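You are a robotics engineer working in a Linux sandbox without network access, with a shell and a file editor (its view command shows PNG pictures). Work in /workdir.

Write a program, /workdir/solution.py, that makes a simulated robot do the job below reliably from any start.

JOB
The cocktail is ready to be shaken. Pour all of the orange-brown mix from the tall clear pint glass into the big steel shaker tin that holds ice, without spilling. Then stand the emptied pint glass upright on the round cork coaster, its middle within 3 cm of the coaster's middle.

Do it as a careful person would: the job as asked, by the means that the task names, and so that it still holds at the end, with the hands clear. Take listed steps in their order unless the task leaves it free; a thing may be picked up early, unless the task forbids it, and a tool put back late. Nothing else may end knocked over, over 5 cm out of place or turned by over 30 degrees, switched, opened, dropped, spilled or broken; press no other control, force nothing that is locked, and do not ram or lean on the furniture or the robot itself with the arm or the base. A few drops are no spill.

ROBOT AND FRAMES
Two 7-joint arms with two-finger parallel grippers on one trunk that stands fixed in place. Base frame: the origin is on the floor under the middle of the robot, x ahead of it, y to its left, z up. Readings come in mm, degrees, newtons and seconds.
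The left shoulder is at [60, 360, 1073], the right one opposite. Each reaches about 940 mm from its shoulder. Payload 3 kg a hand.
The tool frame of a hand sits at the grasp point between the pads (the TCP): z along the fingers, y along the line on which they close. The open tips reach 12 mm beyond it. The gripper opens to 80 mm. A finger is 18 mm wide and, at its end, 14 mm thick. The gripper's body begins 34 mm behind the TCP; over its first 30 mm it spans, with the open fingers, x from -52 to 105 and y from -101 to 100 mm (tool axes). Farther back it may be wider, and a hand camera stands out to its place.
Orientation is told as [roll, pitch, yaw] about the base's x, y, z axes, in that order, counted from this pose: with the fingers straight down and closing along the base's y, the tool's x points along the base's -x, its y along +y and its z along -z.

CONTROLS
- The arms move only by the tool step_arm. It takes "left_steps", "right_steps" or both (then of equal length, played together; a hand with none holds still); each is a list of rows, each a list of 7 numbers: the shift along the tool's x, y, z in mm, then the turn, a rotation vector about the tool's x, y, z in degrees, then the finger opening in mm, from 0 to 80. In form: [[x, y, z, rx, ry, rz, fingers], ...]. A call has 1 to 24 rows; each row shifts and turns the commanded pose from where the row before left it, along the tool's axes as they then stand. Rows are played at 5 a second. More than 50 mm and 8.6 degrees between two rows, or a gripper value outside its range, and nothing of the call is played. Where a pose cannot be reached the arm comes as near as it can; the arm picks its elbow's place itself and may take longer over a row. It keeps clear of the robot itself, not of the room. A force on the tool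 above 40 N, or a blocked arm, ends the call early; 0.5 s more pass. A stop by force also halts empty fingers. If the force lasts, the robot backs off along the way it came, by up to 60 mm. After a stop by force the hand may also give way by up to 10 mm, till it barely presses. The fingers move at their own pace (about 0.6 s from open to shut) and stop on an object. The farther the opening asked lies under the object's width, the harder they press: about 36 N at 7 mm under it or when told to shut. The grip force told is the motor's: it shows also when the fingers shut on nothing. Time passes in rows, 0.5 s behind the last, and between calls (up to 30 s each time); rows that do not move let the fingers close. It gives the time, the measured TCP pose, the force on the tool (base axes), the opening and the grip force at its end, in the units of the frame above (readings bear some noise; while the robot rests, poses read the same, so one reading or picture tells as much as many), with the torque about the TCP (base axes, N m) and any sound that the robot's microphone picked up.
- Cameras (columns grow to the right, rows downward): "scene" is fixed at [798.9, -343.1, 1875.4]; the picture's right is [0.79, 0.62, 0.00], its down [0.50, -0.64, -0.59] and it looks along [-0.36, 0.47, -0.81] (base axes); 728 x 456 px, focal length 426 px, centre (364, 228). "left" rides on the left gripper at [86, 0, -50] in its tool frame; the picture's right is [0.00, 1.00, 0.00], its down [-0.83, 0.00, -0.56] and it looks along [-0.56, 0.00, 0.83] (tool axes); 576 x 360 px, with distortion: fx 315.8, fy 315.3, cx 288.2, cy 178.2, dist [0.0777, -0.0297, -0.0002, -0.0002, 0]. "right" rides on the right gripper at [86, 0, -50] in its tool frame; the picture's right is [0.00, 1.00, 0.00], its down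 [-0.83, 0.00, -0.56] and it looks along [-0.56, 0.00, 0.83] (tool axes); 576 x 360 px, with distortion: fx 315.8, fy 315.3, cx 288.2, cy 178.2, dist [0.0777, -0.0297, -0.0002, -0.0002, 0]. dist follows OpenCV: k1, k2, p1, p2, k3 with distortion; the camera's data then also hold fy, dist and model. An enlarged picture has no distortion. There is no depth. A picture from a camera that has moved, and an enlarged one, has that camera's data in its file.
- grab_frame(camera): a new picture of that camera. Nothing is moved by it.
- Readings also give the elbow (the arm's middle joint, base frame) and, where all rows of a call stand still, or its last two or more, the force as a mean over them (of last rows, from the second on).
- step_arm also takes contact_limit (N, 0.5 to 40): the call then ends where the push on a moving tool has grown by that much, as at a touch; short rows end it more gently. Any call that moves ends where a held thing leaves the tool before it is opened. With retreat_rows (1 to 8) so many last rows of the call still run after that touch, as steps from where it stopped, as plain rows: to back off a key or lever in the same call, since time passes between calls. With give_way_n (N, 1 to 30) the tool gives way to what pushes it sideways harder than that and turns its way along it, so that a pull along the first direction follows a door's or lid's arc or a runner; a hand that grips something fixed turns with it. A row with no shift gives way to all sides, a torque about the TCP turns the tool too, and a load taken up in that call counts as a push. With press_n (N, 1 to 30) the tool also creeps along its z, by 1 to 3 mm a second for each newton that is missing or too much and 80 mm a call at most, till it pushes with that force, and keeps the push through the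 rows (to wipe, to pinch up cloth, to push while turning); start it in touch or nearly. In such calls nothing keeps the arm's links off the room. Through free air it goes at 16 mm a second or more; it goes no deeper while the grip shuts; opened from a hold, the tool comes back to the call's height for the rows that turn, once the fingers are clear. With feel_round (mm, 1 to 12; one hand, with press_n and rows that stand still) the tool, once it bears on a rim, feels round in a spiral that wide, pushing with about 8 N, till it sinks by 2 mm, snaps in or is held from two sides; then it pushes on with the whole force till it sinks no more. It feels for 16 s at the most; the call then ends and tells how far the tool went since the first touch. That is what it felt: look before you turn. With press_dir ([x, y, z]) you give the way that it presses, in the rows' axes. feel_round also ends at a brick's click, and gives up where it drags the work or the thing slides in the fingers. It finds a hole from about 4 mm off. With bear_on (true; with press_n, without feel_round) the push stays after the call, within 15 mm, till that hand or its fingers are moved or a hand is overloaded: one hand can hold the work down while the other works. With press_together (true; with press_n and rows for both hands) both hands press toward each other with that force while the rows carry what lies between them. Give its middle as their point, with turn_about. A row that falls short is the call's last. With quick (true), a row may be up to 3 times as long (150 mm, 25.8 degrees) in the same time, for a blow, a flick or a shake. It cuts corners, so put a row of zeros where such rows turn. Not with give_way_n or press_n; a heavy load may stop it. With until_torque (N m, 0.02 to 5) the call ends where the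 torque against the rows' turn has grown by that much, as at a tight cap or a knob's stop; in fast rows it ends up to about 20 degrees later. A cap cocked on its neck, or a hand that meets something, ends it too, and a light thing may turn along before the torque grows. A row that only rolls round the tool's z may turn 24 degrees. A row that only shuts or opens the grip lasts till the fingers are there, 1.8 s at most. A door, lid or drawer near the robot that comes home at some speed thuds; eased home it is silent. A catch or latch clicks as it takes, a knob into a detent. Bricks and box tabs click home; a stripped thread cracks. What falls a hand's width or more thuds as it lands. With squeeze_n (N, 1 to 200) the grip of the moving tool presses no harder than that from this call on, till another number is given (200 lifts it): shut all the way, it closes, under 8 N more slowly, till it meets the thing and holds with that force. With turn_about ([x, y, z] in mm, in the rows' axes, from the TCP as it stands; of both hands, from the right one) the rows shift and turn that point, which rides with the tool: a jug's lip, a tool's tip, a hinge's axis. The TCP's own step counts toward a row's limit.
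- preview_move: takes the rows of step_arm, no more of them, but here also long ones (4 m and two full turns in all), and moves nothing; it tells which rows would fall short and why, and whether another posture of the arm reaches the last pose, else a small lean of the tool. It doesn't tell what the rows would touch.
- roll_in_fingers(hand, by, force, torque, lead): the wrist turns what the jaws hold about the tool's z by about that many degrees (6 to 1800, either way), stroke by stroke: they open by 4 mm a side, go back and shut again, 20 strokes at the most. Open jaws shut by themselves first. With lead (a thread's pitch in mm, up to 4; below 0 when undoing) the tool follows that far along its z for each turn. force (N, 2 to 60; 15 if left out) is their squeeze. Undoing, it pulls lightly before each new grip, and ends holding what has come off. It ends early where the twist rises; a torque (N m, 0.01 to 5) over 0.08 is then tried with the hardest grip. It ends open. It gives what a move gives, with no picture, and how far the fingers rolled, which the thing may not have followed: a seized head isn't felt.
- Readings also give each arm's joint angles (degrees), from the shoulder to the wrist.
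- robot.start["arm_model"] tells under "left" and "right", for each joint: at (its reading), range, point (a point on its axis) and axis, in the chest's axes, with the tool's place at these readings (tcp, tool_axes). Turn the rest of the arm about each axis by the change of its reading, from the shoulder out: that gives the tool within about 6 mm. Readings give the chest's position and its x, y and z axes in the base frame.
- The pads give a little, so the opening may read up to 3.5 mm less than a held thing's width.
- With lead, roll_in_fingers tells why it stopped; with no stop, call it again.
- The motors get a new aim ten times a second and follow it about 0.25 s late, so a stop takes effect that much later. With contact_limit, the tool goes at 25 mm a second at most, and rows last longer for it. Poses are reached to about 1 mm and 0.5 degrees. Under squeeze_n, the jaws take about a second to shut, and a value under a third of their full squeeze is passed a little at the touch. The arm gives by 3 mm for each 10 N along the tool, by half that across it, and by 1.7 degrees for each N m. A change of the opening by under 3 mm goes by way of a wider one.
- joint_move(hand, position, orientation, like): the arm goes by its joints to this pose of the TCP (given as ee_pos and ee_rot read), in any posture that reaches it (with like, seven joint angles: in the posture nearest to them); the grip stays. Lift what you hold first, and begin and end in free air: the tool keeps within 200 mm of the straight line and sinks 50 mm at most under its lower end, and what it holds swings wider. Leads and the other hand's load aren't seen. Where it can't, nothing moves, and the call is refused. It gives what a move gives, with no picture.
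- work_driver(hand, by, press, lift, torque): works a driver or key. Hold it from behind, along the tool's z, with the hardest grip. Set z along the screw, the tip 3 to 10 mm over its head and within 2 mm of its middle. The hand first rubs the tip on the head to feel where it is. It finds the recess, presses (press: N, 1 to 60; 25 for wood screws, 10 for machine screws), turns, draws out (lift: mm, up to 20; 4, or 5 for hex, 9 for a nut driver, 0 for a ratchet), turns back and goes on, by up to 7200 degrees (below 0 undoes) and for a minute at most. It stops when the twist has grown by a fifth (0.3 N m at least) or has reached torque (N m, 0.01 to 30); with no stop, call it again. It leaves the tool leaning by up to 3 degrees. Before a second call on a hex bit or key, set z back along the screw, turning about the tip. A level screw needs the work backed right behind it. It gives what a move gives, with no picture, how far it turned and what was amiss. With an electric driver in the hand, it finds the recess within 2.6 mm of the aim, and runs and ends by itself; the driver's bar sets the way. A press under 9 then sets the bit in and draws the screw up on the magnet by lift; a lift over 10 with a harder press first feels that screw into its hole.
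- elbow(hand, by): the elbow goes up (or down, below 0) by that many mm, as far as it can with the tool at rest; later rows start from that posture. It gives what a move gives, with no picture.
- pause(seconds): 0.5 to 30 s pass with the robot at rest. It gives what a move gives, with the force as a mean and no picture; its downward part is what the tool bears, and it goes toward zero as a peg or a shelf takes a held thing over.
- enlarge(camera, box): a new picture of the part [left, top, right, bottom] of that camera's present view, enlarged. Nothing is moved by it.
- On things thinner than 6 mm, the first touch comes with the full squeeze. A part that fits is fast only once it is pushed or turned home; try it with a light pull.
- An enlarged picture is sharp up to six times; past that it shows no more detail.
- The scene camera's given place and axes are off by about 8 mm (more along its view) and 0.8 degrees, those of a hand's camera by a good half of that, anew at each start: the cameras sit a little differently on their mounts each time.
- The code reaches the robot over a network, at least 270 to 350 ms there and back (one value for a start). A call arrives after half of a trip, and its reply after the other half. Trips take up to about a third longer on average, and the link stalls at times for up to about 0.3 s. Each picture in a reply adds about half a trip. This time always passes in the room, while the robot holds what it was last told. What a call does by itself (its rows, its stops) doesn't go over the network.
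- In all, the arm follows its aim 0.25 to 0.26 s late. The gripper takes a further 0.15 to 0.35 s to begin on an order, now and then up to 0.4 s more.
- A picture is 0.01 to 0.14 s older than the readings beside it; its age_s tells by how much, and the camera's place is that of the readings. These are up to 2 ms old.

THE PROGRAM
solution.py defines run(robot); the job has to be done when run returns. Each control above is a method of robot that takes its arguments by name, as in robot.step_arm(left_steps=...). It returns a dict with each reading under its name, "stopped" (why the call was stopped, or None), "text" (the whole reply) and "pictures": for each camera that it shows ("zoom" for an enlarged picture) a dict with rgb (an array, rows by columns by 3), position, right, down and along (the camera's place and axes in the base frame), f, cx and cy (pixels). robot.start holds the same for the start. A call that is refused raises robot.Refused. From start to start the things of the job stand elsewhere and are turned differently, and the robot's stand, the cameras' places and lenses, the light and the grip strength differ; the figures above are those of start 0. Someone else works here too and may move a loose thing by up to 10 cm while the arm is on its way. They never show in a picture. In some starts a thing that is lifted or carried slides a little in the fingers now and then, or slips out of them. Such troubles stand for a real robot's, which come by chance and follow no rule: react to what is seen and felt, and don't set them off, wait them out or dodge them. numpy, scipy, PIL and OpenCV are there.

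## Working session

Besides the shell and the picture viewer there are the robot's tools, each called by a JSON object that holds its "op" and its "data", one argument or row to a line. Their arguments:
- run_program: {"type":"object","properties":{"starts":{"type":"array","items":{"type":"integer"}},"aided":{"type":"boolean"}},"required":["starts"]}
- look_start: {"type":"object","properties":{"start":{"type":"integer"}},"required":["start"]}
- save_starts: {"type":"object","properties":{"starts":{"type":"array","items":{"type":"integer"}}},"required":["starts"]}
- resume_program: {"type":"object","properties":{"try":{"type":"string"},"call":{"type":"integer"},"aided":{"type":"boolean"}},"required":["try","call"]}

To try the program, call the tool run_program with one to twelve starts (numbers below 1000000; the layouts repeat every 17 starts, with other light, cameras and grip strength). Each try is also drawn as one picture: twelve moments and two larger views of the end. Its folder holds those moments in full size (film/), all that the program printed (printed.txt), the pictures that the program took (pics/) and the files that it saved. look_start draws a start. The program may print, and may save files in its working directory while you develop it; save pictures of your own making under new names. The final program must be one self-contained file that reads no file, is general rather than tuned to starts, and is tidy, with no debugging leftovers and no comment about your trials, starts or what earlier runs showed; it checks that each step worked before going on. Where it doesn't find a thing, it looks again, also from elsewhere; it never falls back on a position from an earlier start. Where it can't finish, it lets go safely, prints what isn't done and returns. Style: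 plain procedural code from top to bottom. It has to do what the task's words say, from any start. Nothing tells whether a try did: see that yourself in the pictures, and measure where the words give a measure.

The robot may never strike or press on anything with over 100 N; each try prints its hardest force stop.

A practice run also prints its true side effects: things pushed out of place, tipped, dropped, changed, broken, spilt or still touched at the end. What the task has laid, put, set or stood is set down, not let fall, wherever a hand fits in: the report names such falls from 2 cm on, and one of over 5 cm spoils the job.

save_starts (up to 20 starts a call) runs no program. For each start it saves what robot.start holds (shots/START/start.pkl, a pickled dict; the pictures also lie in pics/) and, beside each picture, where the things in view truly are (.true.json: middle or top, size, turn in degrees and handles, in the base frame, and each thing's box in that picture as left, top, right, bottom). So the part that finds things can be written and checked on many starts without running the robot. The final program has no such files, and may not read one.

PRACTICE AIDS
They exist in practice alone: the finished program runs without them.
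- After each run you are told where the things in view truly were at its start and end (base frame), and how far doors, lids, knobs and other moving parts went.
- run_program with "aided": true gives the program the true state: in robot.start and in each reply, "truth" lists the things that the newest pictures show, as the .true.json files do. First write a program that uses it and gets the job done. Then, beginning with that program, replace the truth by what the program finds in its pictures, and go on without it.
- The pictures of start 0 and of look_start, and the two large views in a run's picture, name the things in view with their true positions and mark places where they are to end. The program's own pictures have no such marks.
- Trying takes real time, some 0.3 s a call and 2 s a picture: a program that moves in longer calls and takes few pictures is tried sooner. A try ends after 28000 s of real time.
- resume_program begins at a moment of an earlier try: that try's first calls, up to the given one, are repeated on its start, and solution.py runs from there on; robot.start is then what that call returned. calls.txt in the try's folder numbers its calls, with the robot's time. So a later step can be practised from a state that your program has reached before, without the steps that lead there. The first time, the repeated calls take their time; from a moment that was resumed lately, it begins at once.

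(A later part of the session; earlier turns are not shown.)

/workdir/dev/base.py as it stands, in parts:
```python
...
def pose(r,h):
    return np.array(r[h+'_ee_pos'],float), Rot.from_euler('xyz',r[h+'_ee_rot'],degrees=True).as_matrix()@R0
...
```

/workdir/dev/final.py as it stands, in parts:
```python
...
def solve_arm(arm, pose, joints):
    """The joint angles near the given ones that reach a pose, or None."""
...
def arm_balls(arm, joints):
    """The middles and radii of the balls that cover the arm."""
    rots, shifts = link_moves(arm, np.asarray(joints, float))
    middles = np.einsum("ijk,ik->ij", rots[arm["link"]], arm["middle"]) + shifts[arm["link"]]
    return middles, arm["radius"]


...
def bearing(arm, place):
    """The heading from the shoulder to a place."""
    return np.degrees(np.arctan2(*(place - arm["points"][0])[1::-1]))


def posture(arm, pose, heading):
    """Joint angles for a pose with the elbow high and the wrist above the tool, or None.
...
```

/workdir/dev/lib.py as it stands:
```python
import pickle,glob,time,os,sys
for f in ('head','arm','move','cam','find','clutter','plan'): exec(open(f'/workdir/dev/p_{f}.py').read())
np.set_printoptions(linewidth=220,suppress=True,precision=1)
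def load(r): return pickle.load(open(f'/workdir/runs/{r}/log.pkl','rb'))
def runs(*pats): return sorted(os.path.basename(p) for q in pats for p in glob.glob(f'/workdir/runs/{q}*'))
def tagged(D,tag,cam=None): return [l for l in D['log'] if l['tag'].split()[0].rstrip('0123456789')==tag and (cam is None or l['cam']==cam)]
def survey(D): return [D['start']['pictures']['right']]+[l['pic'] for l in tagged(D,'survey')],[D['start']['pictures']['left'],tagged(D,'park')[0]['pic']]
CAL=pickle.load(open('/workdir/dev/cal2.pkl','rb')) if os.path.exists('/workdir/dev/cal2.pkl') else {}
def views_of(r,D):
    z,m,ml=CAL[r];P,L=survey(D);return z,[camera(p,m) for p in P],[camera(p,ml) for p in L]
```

View /workdir/dev/v.png

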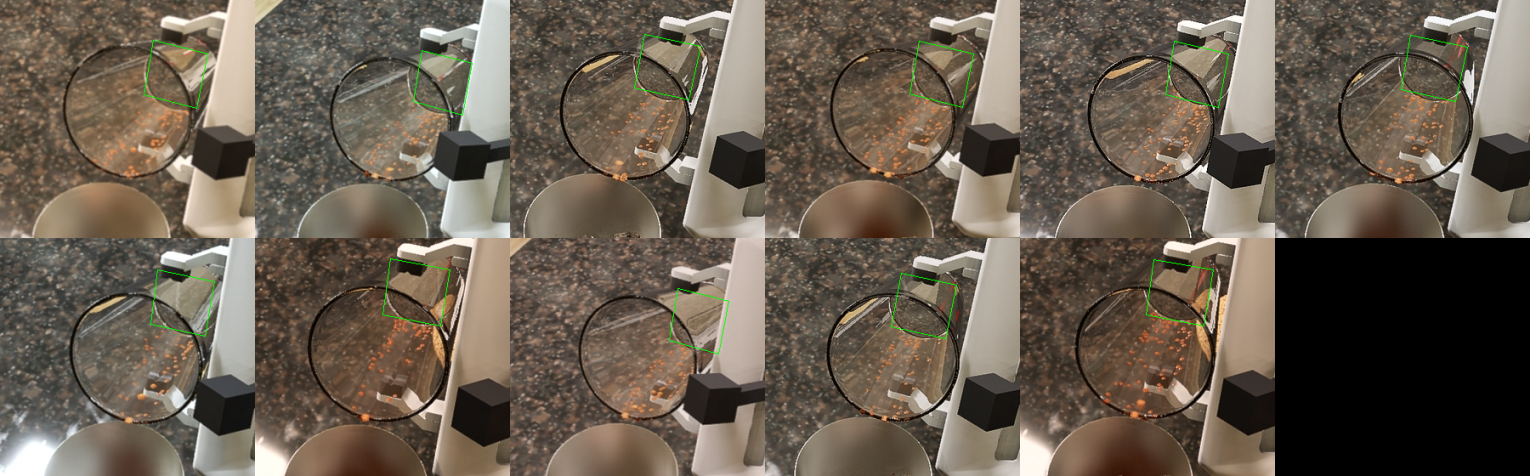

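```bash
cd /workdir; python3 - <<'E'
exec(open('dev/lib.py').read())
D=load('013_start8')
for l in (D['log'][0],D['log'][-1]):
    for t in l['all']:
        if t['name'] in('pint mixing glass','steel shaker tin'): print(t)
# posture against actual elbow-up joints
def posture2(arm,pose,heading):
    swing=(heading-bearing(arm,pose[0]))%360
    wrist=[np.interp(swing,[20,90,180,270,340],row) for row in ([140,70,0,-70,-140],[40,95,140,95,40],[25,45,0,-45,-25])]
    return solve_arm(arm,pose,[bearing(arm,pose[0]-210*pose[1][:,2])-5,15,8,120,*wrist])
for r in runs('017'):
    D=load(r);arm=D['job']['arm']
    for poses,joints,res,tin in D['room'][::3]:
        h=np.degrees(np.arctan2(poses[-1][1][1,2],poses[-1][1][0,2]));q=np.array(joints)
        for p in poses: q=solve_arm(arm,p,q)
        a,b=posture(arm,poses[-1],h),posture2(arm,poses[-1],h)
        print(round((h-bearing(arm,poses[-1][0]))%360),q,arm_balls(arm,q)[0][0],'old',arm_balls(arm,a)[0][0],'new',None if b is None else arm_balls(arm,b)[0][0])
E
grep "close_in\|set_down  " runs/017*/log.txt | cut -c1-170
```

```text
{'name': 'pint mixing glass', 'centre': [522.0, -34.0, 983.0], 'size': [87.0, 87.0, 147.0], 'yaw': -101.0, 'tilt': 0, 'foot_top_z': [910.0, 1057.0]}
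{'name': 'steel shaker tin', 'centre': [675.0, 215.0, 999.0], 'size': [97.0, 97.0, 178.0], 'yaw': 90.0, 'tilt': 0, 'foot_top_z': [910.0, 1088.0]}
{'name': 'pint mixing glass', 'centre': [599.0, -188.0, 989.0], 'size': [87.0, 87.0, 147.0], 'yaw': 10.0, 'tilt': 0, 'foot_top_z': [916.0, 1063.0]}
{'name': 'steel shaker tin', 'centre': [675.0, 215.0, 999.0], 'size': [97.0, 97.0, 178.0], 'yaw': 90.0, 'tilt': 0, 'foot_top_z': [910.0, 1088.0]}
86 [  6.9  35.1  15.2 102.1  69.9  91.9  44. ] [ 302.3 -308.6 1285.9] old [ 280.4 -246.2 1285.5] new [ 296.2 -291.5 1287.9]
91 [ 6.9 38.  15.7 97.4 65.8 95.6 45.5] [ 312.6 -306.7 1273. ] old [ 290.5 -242.4 1272.3] new [ 306.4 -288.2 1275.1]
96 [ 7.1 41.1 16.3 92.3 61.9 99.4 46.9] [ 322.6 -303.9 1259. ] old [ 300.1 -238.7 1258.4] new [ 315.9 -284.3 1261.3]
320 [  35.2   15.3   18.8  132.6 -122.    71.   -30.4] [ 174.2 -246.5 1357.2] old [ 145.4 -224.2 1357.6] new [ 158.3 -234.2 1358. ]
76 [ 16.6  29.    4.2 110.6  82.1  88.8  40.5] [ 274.  -289.9 1309.6] old [ 260.4 -252.9 1307.7] new [ 275.9 -295.3 1309.4]
66 [ 18.4  24.1   3.2 118.2  91.4  82.2  37.7] [ 252.5 -290.9 1327.7] old [ 240.6 -260.5 1326.4] new [ 255.4 -298.2 1327.4]
55 [ 20.8  19.9   2.5 124.7 101.8  75.9  34.5] [ 231.5 -290.7 1342.2] old [ 221.3 -267.3 1341.5] new [ 235.3 -299.2 1341.8]
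239 [ 27.2  46.5   3.9  78.6 -55.  126.4 -40.1] [ 311.7 -224.  1230.7] old [ 302.6 -209.  1231.4] new [ 313.  -226.2 1230.5]
91 [ 14.3  29.9  17.  110.7  64.7  95.6  40.1] [ 272.8 -281.  1307.8] old [ 239.9 -220.7 1307.4] new [ 262.5 -262.  1309.8]
101 [ 14.5  35.5  18.5 102.   56.6 102.   42.3] [ 292.6 -272.8 1285.1] old [ 255.6 -206.5 1284.8] new [ 279.5 -249.7 1288.3]
96 [ 13.5  32.8  18.8 106.5  60.2  98.3  41.4] [ 284.  -279.1 1296.5] old [ 247.6 -213.4 1296.6] new [ 271.1 -255.8 1299.4]
86 [ 12.7  27.4  18.4 114.9  68.3  91.8  39.2] [ 264.1 -287.5 1317.4] old [ 231.3 -227.3 1317.4] new [ 253.  -266.9 1319.5]
runs/017_start101/log.txt:123.7 close_in  -> True gap 79.9 err [-1.0, 0.72, -0.11] F [0.2, -0.7, -0.2] q [38, 15, 17, 132, -121, 71, -30] None
runs/017_start101/log.txt:133.0 set_down  -> True gap 79.9 err [-0.9, 0.02, -0.41] F [0.4, 0.2, -0.3] q [38, 17, 17, 132, -122, 72, -29] None
runs/017_start101/log.txt:210.9 close_in  -> True gap 79.9 err [0.7, 0.95, 1.59] F [-0.5, -1.0, -0.4] q [40, 15, 14, 132, -121, 70, -31] None
runs/017_start101/log.txt:271.9 set_down  -> True gap 80.2 err [-0.34, 2.62, 0.19] F [0.4, 0.1, -0.4] q [30, 47, 0, 79, -53, 124, -40] None
runs/017_start106/log.txt:101.2 close_in  -> True gap 80.2 err [0.22, 0.5, 0.16] F [0.4, 0.3, -0.1] q [15, 27, 16, 115, 69, 92, 39] None
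runs/017_start106/log.txt:110.4 set_down  -> True gap 79.9 err [-0.78, -0.7, -0.54] F [-0.1, -0.6, 0.5] q [15, 28, 16, 115, 69, 92, 38] None
runs/017_start106/log.txt:154.0 close_in  -> True gap 79.9 err [0.41, -0.01, 0.06] F [0.8, -0.1, -0.3] q [12, 28, 19, 115, 68, 92, 39] None
runs/017_start106/log.txt:269.2 set_down  -> True gap 80.1 err [0.31, -1.02, 0.66] F [0.3, 0.3, 0.2] q [17, 28, -3, 113, 104, 76, 38] None
```

```bash
cd /workdir; cat dev/build.sh; cat dev/p_head.py dev/p_arm.py dev/p_move.py
```

```text
cd /workdir/dev
cat p_head.py p_arm.py p_move.py p_cam.py p_find.py p_clutter.py p_plan.py p_main.py > final.py
if [ "$1" = dbg ]; then cat final.py dbg.py > ../solution.py; else cp final.py ../solution.py; fi
python3 -m py_compile ../solution.py && wc -l ../solution.py
"""Pour the mix from the pint glass into the shaker tin, then stand the glass on the coaster.

Lengths are in mm, angles in degrees, places in the robot's base frame.
"""
import cv2
import numpy as np
from scipy import ndimage
from scipy.optimize import least_squares
from scipy.spatial import cKDTree
from scipy.spatial.transform import Rotation

# The things of the job.
GLASS_HEIGHT, GLASS_RIM, GLASS_FOOT = 147.0, 43.5, 29.5
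MIX_HEIGHT, MIX_RADIUS = 48.0, 31.0
TIN_HEIGHT, TIN_RIM = 178.0, 48.5
COASTER_HEIGHT, COASTER_RADIUS = 6.0, 50.0

# The rim is wider than the gripper opens, so the glass is held low, from the side, camera on top.
GRIP_HEIGHT = 80.0      # of the TCP over the glass's foot
GRIP_AHEAD = 6.0        # of the glass's axis before the TCP
GRIP_WIDTH = 75.5       # of the glass between the pads
GRIP_PITCH = 4.0        # of the fingers under the level
OPEN, SHUT = 80.0, 0.0
HUB = np.array([360.0, 160.0])      # from the shoulder: where the hand has room to swing right round

# Where the hand stops on its way to the grip: drawn back, raised, and pitched down.
HIGH, HOVER, NEAR = (70, 215, 30), (65, 90, 15), (55, 45, GRIP_PITCH)
LOW, UNDER, GRIP = (55, -11, GRIP_PITCH), (0, -11, GRIP_PITCH), (0, 0, GRIP_PITCH)
CARRY_HEIGHT = 205.0    # of the glass's foot

# The pour, in degrees of tilt: slowly while the mix stays in, then briskly so that it leaves the lip cleanly.
POISED, EMPTIED = 60, 135
TILT_IN = range(0, POISED + 1, 4)
TILT_OVER = (64, 70, 78, 86, 94, 102, 110, 118, 126, 132, EMPTIED)
POUR_SWINGS = (328, 320, 335, 312, 304, 296)    # headings from the bearing at which the wrist can roll that far

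# Places of the hand cameras (x, y, z, heading, pitch). The left one keeps watch while the right hand works.
CAMERA_IN_TOOL = np.array([86.0, 0.0, -50.0])
SURVEY = [(400, -260, 1430, -15, 56), (620, -260, 1430, -45, 56), (620, 60, 1430, -10, 56),
          (430, 220, 1430, 25, 50), (380, 20, 1430, 15, 56), (360, -100, 1430, 0, 28)]
TO_WATCH = [(376, 377, 1500, 210, 90), (500, 400, 1536, 270, 60)]
WATCH = (500, 470, 1550, -60, 18)
LOOKOUTS = [(650, 450, 1550, -80, 20), (400, 400, 1550, -45, 22)]

LIKELY = 0.3            # the least score of a sighting
SAME_PLACE = 12.0       # sightings nearer together than this agree
TRIES = 5

UP = np.array([0.0, 0.0, 1.0])
FINGERS_DOWN = np.diag([-1.0, 1.0, -1.0])


# ---------------------------------------------------------------- geometry

def unit(v):
    return np.asarray(v, float) / np.linalg.norm(v)


def apart(a, b):
    """The level distance between places."""
    return np.linalg.norm((np.asarray(a) - b)[..., :2], axis=-1)


def level(heading):
    """The level unit vector of a heading."""
    return np.array([np.cos(np.radians(heading)), np.sin(np.radians(heading)), 0.0])


def turn(axis, angle):
    """The rotation by an angle about a unit axis."""
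    return cv2.Rodrigues(np.asarray(axis, float) * np.radians(angle))[0]


def rotvec(rot):
    return Rotation.from_matrix(rot).as_rotvec()


def facing(heading, pitch=GRIP_PITCH):
    """Tool axes with the fingers along a heading, pitched down, and the camera on top."""
    c, s = np.cos(np.radians(pitch)), np.sin(np.radians(pitch))
    z, x = level(heading) * c - UP * s, level(heading) * s + UP * c
    return np.stack([x, np.cross(z, x), z], 1)


def grip_pose(foot, heading, back=0.0, up=0.0, pitch=GRIP_PITCH):
    """The tool's pose on a glass whose foot is at the given place, or drawn back and up from there."""
    return foot - level(heading) * (GRIP_AHEAD + back) + UP * (GRIP_HEIGHT + up), facing(heading, pitch)


def camera_pose(x, y, z, heading, pitch):
    """The tool's pose that brings its camera to a place."""
    return np.array([x, y, z], float) - facing(heading, pitch) @ CAMERA_IN_TOOL, facing(heading, pitch)


def tool_pose(reply, hand="right"):
    rot = Rotation.from_euler("xyz", reply[hand + "_ee_rot"], degrees=True).as_matrix()
    return np.array(reply[hand + "_ee_pos"], float), rot @ FINGERS_DOWN


# ---------------------------------------------------------------- the arm's model

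def arm_model(start):
    """The right arm's joints, and balls (link, middle, radius) that cover it from the elbow to the fingers' roots."""
    model = start["arm_model"]["right"]
    chest = np.array(start["chest position"])
    points = np.array(model["point"]) + chest
    axes = np.array([unit(a) for a in model["axis"]])
    tcp = np.array(model["tcp"]) + chest
    tool = Rotation.from_matrix(np.array(model["tool_axes"]).T).as_matrix()
    wrist, along, across, fingers = points[5], axes[4], axes[5], tool[:, 2]
    knuckle = points[6] - fingers * ((points[6] - wrist) @ fingers)
    balls = [(3, points[3], 65), (4, wrist - along * 290, 62), (4, wrist - along * 220, 60),
             (4, wrist - along * 170 + across * 45, 50), (4, wrist - along * 100 + across * 85, 32),
             (4, wrist + across * 55, 55), (4, wrist + across * 80, 52), (5, wrist, 55),
             (5, knuckle - fingers * 10, 52), (5, knuckle + fingers * 25, 50)]
    gripper = [((0, 0, -135), 48), ((-45, -45, -130), 28), ((-41, 0, -55), 18), ((-41, 0, -72), 18),
               ((88, 0, -65), 21), ((0, 88, -112), 16)]
    gripper += [((0, y, z), 19) for y in range(-84, 85, 21) for z in (-51, -70, -88)]
    balls += [(6, tcp + tool @ np.array(middle, float), r) for middle, r in gripper]
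    return {"at": np.array(model["at"]), "range": np.array(model["range"]), "points": points, "axes": axes,
            "tcp": tcp, "tool": tool, "link": np.array([b[0] for b in balls]),
            "middle": np.array([b[1] for b in balls]), "radius": np.array([b[2] for b in balls], float)}


def link_moves(arm, joints):
    """Each link's rotation and shift from where it is in the model."""
    rot, shift, rots, shifts = np.eye(3), np.zeros(3), [], []
    for point, axis, angle in zip(arm["points"], arm["axes"], joints - arm["at"]):
        step = turn(axis, angle)
        rot, shift = rot @ step, rot @ (point - step @ point) + shift
        rots.append(rot)
        shifts.append(shift)
    return np.array(rots), np.array(shifts)


def solve_arm(arm, pose, joints):
    """The joint angles near the given ones that reach a pose, or None."""
    joints = np.array(joints, float)
    low, high = arm["range"][:, 0] + 3, arm["range"][:, 1] - 3
    for _ in range(40):
        rots, shifts = link_moves(arm, joints)
        tcp, tool = rots[6] @ arm["tcp"] + shifts[6], rots[6] @ arm["tool"]
        error = np.r_[(pose[0] - tcp) / 300, rotvec(pose[1] @ tool.T)]
        if np.linalg.norm(error) < 2e-3:
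            return joints
        axes = np.einsum("ijk,ik->ij", rots, arm["axes"])
        points = np.einsum("ijk,ik->ij", rots, arm["points"]) + shifts
        jacobian = np.r_[np.cross(axes, tcp - points).T / 300, axes.T]
        for _ in range(3):
            step = np.degrees(jacobian.T @ np.linalg.solve(jacobian @ jacobian.T + 1e-3 * np.eye(6), error))
            at_end = ((joints <= low) & (step < 0)) | ((joints >= high) & (step > 0))
            if not at_end.any():
                break
            jacobian[:, at_end] = 0
        joints = np.clip(joints + step * min(1.0, 25 / (np.abs(step).max() + 1e-9)), low, high)
    return None


def arm_balls(arm, joints):
    """The middles and radii of the balls that cover the arm."""
    rots, shifts = link_moves(arm, np.asarray(joints, float))
    middles = np.einsum("ijk,ik->ij", rots[arm["link"]], arm["middle"]) + shifts[arm["link"]]
    return middles, arm["radius"]


def joint_margin(arm, joints):
    return np.minimum(joints - arm["range"][:, 0], arm["range"][:, 1] - joints).min()


def bearing(arm, place):
    """The heading from the shoulder to a place."""
    return np.degrees(np.arctan2(*(place - arm["points"][0])[1::-1]))


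def posture(arm, pose, heading):
    """Joint angles for a pose with the elbow high and the wrist above the tool, or None.

    The wrist cannot point the fingers straight away from the shoulder in this posture, so headings
    are counted from the bearing leftward, once round: from about 20 to about 340 degrees.
    """
    toward = bearing(arm, pose[0])
    swing = (heading - toward) % 360
    wrist = [np.interp(swing, [20, 90, 180, 270, 340], row)
             for row in ([140, 70, 0, -70, -140], [40, 95, 140, 95, 40], [25, 45, 0, -45, -25])]
    return solve_arm(arm, pose, [toward + np.interp(swing, [20, 340], [-5, 15]), 15, -15, 120, *wrist])


# ---------------------------------------------------------------- moving

def rows_along(pose, path, grip, step, swing=8.5):
    """The rows that take the tool from a pose through a list of poses."""
    (place, rot), rows = pose, []
    for next_place, next_rot in path:
        spin = np.degrees(rotvec(rot.T @ next_rot))
        count = max(1, int(np.ceil(max(np.linalg.norm(next_place - place) / step, np.linalg.norm(spin) / swing))))
        for _ in range(count):
            rows.append([float(v) for v in (*(rot.T @ (next_place - place) / count), *(spin / count), grip)])
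            rot = rot @ Rotation.from_rotvec(spin / count, degrees=True).as_matrix()
        place = next_place
    return rows


def follow(robot, job, path, grip, step=45.0, hand="right", **options):
    """Move along a list of poses; tell whether the tool got to the last one."""
    rows = rows_along(job[hand], path, grip, step) + [[0, 0, 0, 0, 0, 0, grip]]
    for part in np.array_split(rows, -(-len(rows) // 24)):
        job["now"] = robot.step_arm(**{hand + "_steps": part.tolist()}, **options)
        if job["now"]["stopped"]:
            break
    arrived = not job["now"]["stopped"] and is_at(job, path[-1], hand)
    job[hand] = path[-1] if arrived else tool_pose(job["now"], hand)
    return arrived


def move(robot, job, path, grip, step=45.0):
    """Move the right hand where nothing should be in its way."""
    if not follow(robot, job, path, grip, step):
        raise RuntimeError("the hand did not get through: %s" % (job["now"]["stopped"] or "out of reach"))


def reachable(robot, job, way, stops):
    """Whether the right arm can go along a way and then through some stops."""
    path = way[::-1][::len(way) // (23 - len(stops)) + 1][::-1] + stops
    return "every row is in reach" in robot.preview_move(
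        right_steps=rows_along(job["right"], path, OPEN, np.inf, np.inf))["text"]


def is_at(job, pose, hand="right"):
    place, rot = tool_pose(job["now"], hand)
    return np.linalg.norm(place - pose[0]) < 12 and np.degrees(np.linalg.norm(rotvec(rot.T @ pose[1]))) < 3.5


def way_to(arm, pose, goal):
    """Poses from one upright pose of the hand to another that never point the fingers straight outward.

    The hand can swing through pointing at the shoulder only close to the robot, so it does that at a hub.
    """
    def stage(place, rot):
        heading = np.degrees(np.arctan2(rot[1, 1], rot[0, 1])) + 90
        pitch = np.degrees(np.arctan2(-rot[2, 2], rot[2, 0]))
        return np.r_[place, (heading - bearing(arm, place)) % 360, pitch]

    stages = [stage(*pose), stage(*goal)]
    if (stages[0][3] < 180) != (stages[1][3] < 180):
        hub = arm["points"][0][:2] + HUB
        stages[1:1] = [np.r_[hub, z, np.clip(swing, 70, 290), pitch] for _, _, z, swing, pitch in stages]
    path = []
    for a, b in zip(stages, stages[1:]):
        count = int(max(np.linalg.norm((b - a)[:3]) / 40, np.abs(b - a)[3:].max() / 7.5)) + 1
        path += [(s[:3], facing(bearing(arm, s[:3]) + s[3], s[4])) for s in np.linspace(a, b, count + 1)[1:]]
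    return path


def set_fingers(robot, job, grip):
    job["now"] = robot.step_arm(right_steps=[[0, 0, 0, 0, 0, 0, grip]] * 3)
```

```bash
cd /workdir; cat dev/p_cam.py dev/p_find.py dev/p_clutter.py dev/p_plan.py
```

```text
# ---------------------------------------------------------------- cameras

def camera(picture, mount=np.zeros(6)):
    """A picture with its camera's data, corrected by the mount's shift and turn (in camera axes)."""
    axes = np.stack([picture["right"], picture["down"], picture["along"]], 1)
    return {"rgb": picture["rgb"], "place": picture["position"] + axes @ mount[:3],
            "axes": axes @ cv2.Rodrigues(np.radians(mount[3:]))[0],
            "lens": np.array([[picture["f"], 0, picture["cx"]], [0, picture.get("fy", picture["f"]), picture["cy"]],
                              [0, 0, 1.0]]),
            "dist": np.array(picture.get("dist", np.zeros(5)), float)}


def project(view, points):
    """The pixels of points; those behind the camera or far aside land outside the picture."""
    local = (np.asarray(points, float) - view["place"]) @ view["axes"]
    depth = np.maximum(local[..., 2], 1e-6)
    x, y = local[..., 0] / depth, local[..., 1] / depth
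    rr = np.minimum(x * x + y * y, 1.5)
    k1, k2, p1, p2, k3 = view["dist"]
    scale = 1 + rr * (k1 + rr * (k2 + rr * k3))
    x, y = np.clip(x, -3, 3), np.clip(y, -3, 3)
    x, y = x * scale + 2 * p1 * x * y + p2 * (rr + 2 * x * x), y * scale + p1 * (rr + 2 * y * y) + 2 * p2 * x * y
    lens = view["lens"]
    return np.stack([lens[0, 0] * x + lens[0, 2] - 0.5, lens[1, 1] * y + lens[1, 2] - 0.5], -1)


def sight_lines(view, pixels):
    """The directions in which pixels look, in camera axes."""
    flat = cv2.undistortPoints(np.asarray(pixels, float).reshape(-1, 1, 2) + 0.5, view["lens"], view["dist"])
    return np.c_[flat.reshape(-1, 2), np.ones(len(flat))]


def on_level(view, lines, height):
    """Where sight lines meet a level plane."""
    rays = lines @ view["axes"].T
    return view["place"] + rays * ((height - view["place"][2]) / np.minimum(rays[:, 2], -1e-3))[:, None]


def sample(image, pixels):
    """An image's values at a table of pixels."""
    return cv2.remap(image, pixels[..., 0].astype(np.float32), pixels[..., 1].astype(np.float32), cv2.INTER_LINEAR)


def gray(rgb):
    return cv2.cvtColor(rgb, cv2.COLOR_RGB2GRAY)


def shown(view, pixels):
    """Whether pixels lie in a hand camera's picture and clear of the two fingers in its lower corners."""
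    rows, cols = view["rgb"].shape[:2]
    u, v = pixels[..., 0], pixels[..., 1]
    lens = view["lens"]
    fingers = ((v - lens[1, 2]) / lens[1, 1] > 0.27) & (np.abs(u - lens[0, 2]) / lens[0, 0] > 0.33)
    return (u > 1) & (u < cols - 2) & (v > 1) & (v < rows - 2) & ~fingers


def features(picture):
    """The sight lines and descriptors of the specks in a hand camera's picture."""
    view = camera(picture)
    points, descriptors = cv2.SIFT_create(2500, contrastThreshold=0.01).detectAndCompute(gray(picture["rgb"]), None)
    if descriptors is None:
        return np.zeros((0, 3)), np.zeros((0, 128), np.float32)
    pixels = np.array([p.pt for p in points]) - 0.25
    keep = shown(view, pixels)
    return sight_lines(view, pixels)[keep], descriptors[keep]


def match(first, second):
    """The pairs of sight lines that show the same speck in two pictures."""
    if min(len(first[0]), len(second[0])) < 2:
        return np.zeros((0, 3)), np.zeros((0, 3))
    pairs = [(a.queryIdx, a.trainIdx) for a, b in cv2.BFMatcher().knnMatch(first[1], second[1], k=2)
             if a.distance < 0.75 * b.distance]
    pairs = np.array(pairs, int).reshape(-1, 2)
    return first[0][pairs[:, 0]], second[0][pairs[:, 1]]


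def calibrate(pictures, specks):
    """The counter's height and the camera's mount, from specks of the counter seen in several pictures."""
    pairs = [(pictures[i], pictures[j], *match(specks[i], specks[j])) for j in range(len(pictures)) for i in range(j)]

    def misses(x):
        return np.concatenate([(on_level(camera(a, x[1:]), lines_a, x[0]) - on_level(camera(b, x[1:]), lines_b, x[0]))
                               [:, :2] for a, b, lines_a, lines_b in pairs])

    top = min(p["position"][2] for p in pictures)
    height = max(np.arange(top - 900, top - 200, 5.0),
                 key=lambda z: (np.linalg.norm(misses(np.r_[z, np.zeros(6)]), axis=1) < 10).sum())
    x = np.r_[height, np.zeros(6)]
    for reach in (25.0, 5.0, 2.5):
        good = np.linalg.norm(misses(x), axis=1) < reach
        if good.sum() < 100:
            return None
        x = least_squares(lambda x: np.r_[misses(x)[good].ravel(), x[1:4] / 6, x[4:] / 0.6], x, loss="soft_l1").x
    return x[0], x[1:]


def locate_camera(pictures, views, specks, counter):
    """The mount of another camera, from specks of the counter that known views show too."""
    pairs = [(picture, view, *match(own, theirs)) for picture, own in zip(pictures, map(features, pictures))
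             for view, theirs in zip(views, specks)]
    places = np.concatenate([on_level(view, theirs, counter) for _, view, _, theirs in pairs])

    def misses(mount):
        return (np.concatenate([on_level(camera(p, mount), mine, counter) for p, _, mine, _ in pairs]) - places)[:, :2]

    mount = np.zeros(6)
    for reach in (30.0, 6.0, 3.0):
        good = np.linalg.norm(misses(mount), axis=1) < reach
        if good.sum() < 15:
            break
        mount = least_squares(lambda m: np.r_[misses(m)[good].ravel(), m[:3] / 5, m[3:] / 0.5], mount,
                              loss="soft_l1").x
    return mount


# ---------------------------------------------------------------- finding the things

def blur(image, sigma):
    return cv2.GaussianBlur(image, (0, 0), sigma)


def patch(middle, reach, cell):
    """A square table of points on the level plane through a middle."""
    steps = np.arange(-int(reach / cell), int(reach / cell) + 1) * cell
    return middle + np.stack([*np.meshgrid(steps, steps, indexing="ij"), np.zeros((len(steps),) * 2)], -1)


def flat_view(view, points):
    """The colours that a view shows at a table of points, and where it shows them."""
    pixels = project(view, points)
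    return sample(view["rgb"], pixels).astype(np.float32), shown(view, pixels)


def offsets(radius, cell):
    steps = np.arange(-int(radius / cell) - 1, int(radius / cell) + 2) * cell
    x, y = np.meshgrid(steps, steps, indexing="ij")
    return x + 1j * y


def around(image, kernel):
    """The kernel's weighted mean of an image round each cell."""
    kernel = (kernel / np.abs(kernel).sum()).astype(np.float32)
    return cv2.filter2D(image.astype(np.float32), -1, kernel, borderType=cv2.BORDER_CONSTANT)


def ring_votes(image, seen, cell, radius):
    """For each cell, how well the image's edges run along circles round it, and how much of them is seen."""
    image = blur(image, 0.8)
    slope = cv2.Sobel(image, cv2.CV_32F, 0, 1) + 1j * cv2.Sobel(image, cv2.CV_32F, 1, 0)
    seen = cv2.erode(seen.astype(np.uint8), np.ones((5, 5))) > 0
    floor = np.median(np.abs(slope[seen])) if seen.any() else 1.0
    edges = np.where(seen, slope ** 2 / (np.abs(slope) ** 2 + floor ** 2 + 1e-6), 0)
    offset = offsets(radius + 4.5, cell)
    ring = np.exp(-0.5 * ((np.abs(offset) - radius) / 1.5) ** 2)
    along = ring * np.exp(2j * np.angle(offset))
    votes = sum(around(e, k) * np.abs(k).sum() for e, k in ((edges.real, along.real), (edges.imag, along.imag)))
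    return votes / ring.sum(), around(seen, ring)


def brightness(colours):
    return np.log(colours.mean(-1) + 15)


def rim_score(views, points, cell, radius):
    """For each point, how clearly the views show a level rim round it: about 0 for none, up to 1."""
    votes, shares = 0.0, 0.0
    for view in views:
        colours, seen = flat_view(view, points)
        vote, share = ring_votes(brightness(colours), seen, cell, radius)
        votes, shares = votes + vote, shares + share
    return votes / np.maximum(shares, min(2.0, 0.8 * len(views)))


def peak(points, score):
    index = np.unravel_index(np.argmax(score), score.shape)
    return points[index], float(score[index])


def mix_colour(colours):
    """Where colours are the strong orange of the mix."""
    r, g, b = np.moveaxis(np.asarray(colours, np.float32), -1, 0)
    return (r > 90) & (b < 0.52 * r) & (g > b + 0.15 * (r - b)) & (g < b + 0.64 * (r - b))


def cork_colour(colours):
    """Where colours are the light tan of cork, or too bright to tell."""
    r, g, b = np.moveaxis(np.asarray(colours, np.float32), -1, 0)
    return (r > 150) & (b < 0.92 * r) & (b > 0.3 * r) & (g > b + 0.45 * (r - b)) | (np.minimum(r, g) > 240)


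def colour_share(views, points, cell, colour, radius):
    """For each point, how much of a level disc round it has a colour, and the ring outside it has not."""
    reach = np.abs(offsets(1.6 * radius, cell))
    disc, ring = 1.0 * (reach < radius), 1.0 * ((reach > 1.25 * radius) & (reach < 1.6 * radius))
    shares, weights = 0.0, 0.0
    for view in views:
        colours, seen = flat_view(view, points)
        coloured = colour(colours) & seen
        shares, weights = shares + around(coloured, disc) - around(coloured, ring), weights + around(seen, disc)
    return shares / np.maximum(weights, min(2.0, 0.8 * len(views)))


def mix_score(views, points, cell):
    """For each point, how clearly the views show the mix in a glass that stands there."""
    return colour_share(views, points + UP * MIX_HEIGHT, cell, mix_colour, MIX_RADIUS)


def find(name, views, foot, reach, full):
    """The likeliest place of a thing's foot near a guess, and how clearly the views show it there."""
    cell = 2.0
    points = patch(foot, reach + 85, cell)
    if name == "tin":
        score = 1.5 * rim_score(views, points + UP * TIN_HEIGHT, cell, TIN_RIM - 0.5)
    elif name == "coaster":
        top = points + UP * COASTER_HEIGHT
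        score = np.minimum(rim_score(views, top, cell, COASTER_RADIUS),
                           colour_share(views, top, cell, cork_colour, COASTER_RADIUS))
    else:
        score = 2 * rim_score(views, points + UP * GLASS_HEIGHT, cell, GLASS_RIM - 1.5)
        if full:
            score = np.minimum(score, mix_score(views, points, cell))
    return peak(points, np.where(apart(points, foot) <= reach, score, 0))


def fit_rim(view, middle, reach, axes=np.eye(3)):
    """The middle of the glass's rim near a guess, in the plane of the first two axes, and how clearly it shows."""
    cell = 0.7
    offset = patch(np.zeros(3), reach + GLASS_RIM + 8, cell)
    points = middle + offset @ axes.T
    score = 2 * rim_score([view], points, cell, GLASS_RIM - 1.5)
    return peak(points, np.where(apart(offset, 0) <= reach, score, 0))


def clutter_map(views, middle):
    """Points that fill whatever stands on the counter, and the room that no view shows.

    The bare counter shows the same specks from every side. Where the views disagree something stands,
    and it is no higher than a level through which a view sees bare counter.
    """
    cell = 2.0
    points = patch(middle, 600, cell)
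    colours, seen = zip(*(flat_view(view, points) for view in views))
    specks = [blur(brightness(c), 0.6) - blur(brightness(c), 2.0) for c in colours]
    power = [blur(s * s, 2.2) for s in specks]
    agreed = np.zeros((len(views), *points.shape[:2]), int)
    for j in range(len(views)):
        for i in range(j):
            alike = blur(specks[i] * specks[j], 2.2) > 0.75 * np.sqrt(power[i] * power[j] + 1e-7)
            agreed[[i, j]] += alike & seen[i] & seen[j]
    bare_in = [ndimage.binary_erosion(count > 0, iterations=4) for count in agreed]
    bare = ndimage.binary_opening(agreed.sum(0) >= 4, iterations=2)
    front = points[ndimage.binary_opening(bare, iterations=12)][:, 0].min(initial=middle[0])
    grid, filled = points[::3, ::3], (~bare & (points[..., 0] > front + 20))[::3, ::3]
    layers = []
    for height in range(20, 340, 20):
        filled = ndimage.binary_opening(filled, np.ones((3, 3)))
        layers.append(grid[filled] + UP * height)
        for view, mask in zip(views, bare_in):
            behind = on_level(view, (grid[filled] + UP * height - view["place"]) @ view["axes"], middle[2])
            filled[filled.copy()] = ~ndimage.map_coordinates(mask, (behind - points[0, 0])[:, :2].T / cell, order=0)
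    return np.concatenate(layers)


# ---------------------------------------------------------------- choosing the way in

def way_in(foot, heading):
    """The open hand's poses from high over a glass down to the grip."""
    return [grip_pose(foot, heading, *stand) for stand in (HIGH, HOVER, NEAR, LOW, UNDER, GRIP)]


def obstacles(job):
    """A search tree of the clutter and the tin."""
    tin = [job["tin"] + level(heading) * TIN_RIM + UP * height
           for heading in range(0, 360, 10) for height in np.linspace(0, TIN_HEIGHT, 12)]
    return cKDTree(np.r_[job["clutter"], tin])


def room_along(job, tree, poses, joints):
    """The least room round the arm at a list of poses, and its joints' least margin."""
    room, margin = np.inf, np.inf
    for pose in poses:
        joints = None if joints is None else solve_arm(job["arm"], pose, joints)
        if joints is None:
            return -np.inf, -np.inf
        middles, radii = arm_balls(job["arm"], joints)
        over_counter = (middles[:, 2] - radii)[job["arm"]["link"] < 6] - job["counter"]
        from_clutter = tree.query(middles, distance_upper_bound=150)[0] - radii - 6
        room = min(room, over_counter.min(), from_clutter.min())
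        margin = min(margin, joint_margin(job["arm"], joints))
    return room, margin


def headings(job, tree, foot):
    """The headings from which the hand can work on a glass at a place, with their room, the best first.

    Those to the right of the bearing are favoured, since the hand pours from that side.
    """
    ranked = []
    for swing in range(25, 340, 5):
        heading = bearing(job["arm"], foot) + swing
        poses = way_in(foot, heading)[::-1] + [grip_pose(foot, heading, 0, CARRY_HEIGHT)]
        room, margin = room_along(job, tree, poses, posture(job["arm"], poses[0], heading))
        if room > -15:
            merit = min(room, 30) + 2 * min(room - 14, 0) + 0.3 * min(margin, 25) + 15 * (swing > 180)
            ranked.append((merit, heading, room))
    return [choice[1:] for choice in sorted(ranked, reverse=True)]


def approach(robot, job, foot, blocked):
    """Bring the hand high over a place from the roomiest side that is not blocked; give the heading."""
    tree = obstacles(job)
    job["now"] = robot.elbow(hand="right", by=300)
    for heading, room in headings(job, tree, foot):
        if any(level(heading) @ level(other) > 0.97 for other in blocked):
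            continue
        stops = way_in(foot, heading)
        if job["held"]:
            stops[0] = grip_pose(foot, heading, HIGH[0], carry_height(job))
        way = way_to(job["arm"], job["right"], stops[0])
        if reachable(robot, job, way, stops[1:]):
            move(robot, job, way, SHUT if job["held"] else OPEN)
            job["now"] = robot.elbow(hand="right", by=300)
            if room_along(job, tree, stops, job["now"]["right_joint angles"])[0] > min(room, 10) - 8:
                return heading
    raise RuntimeError("the hand has no room there")
```

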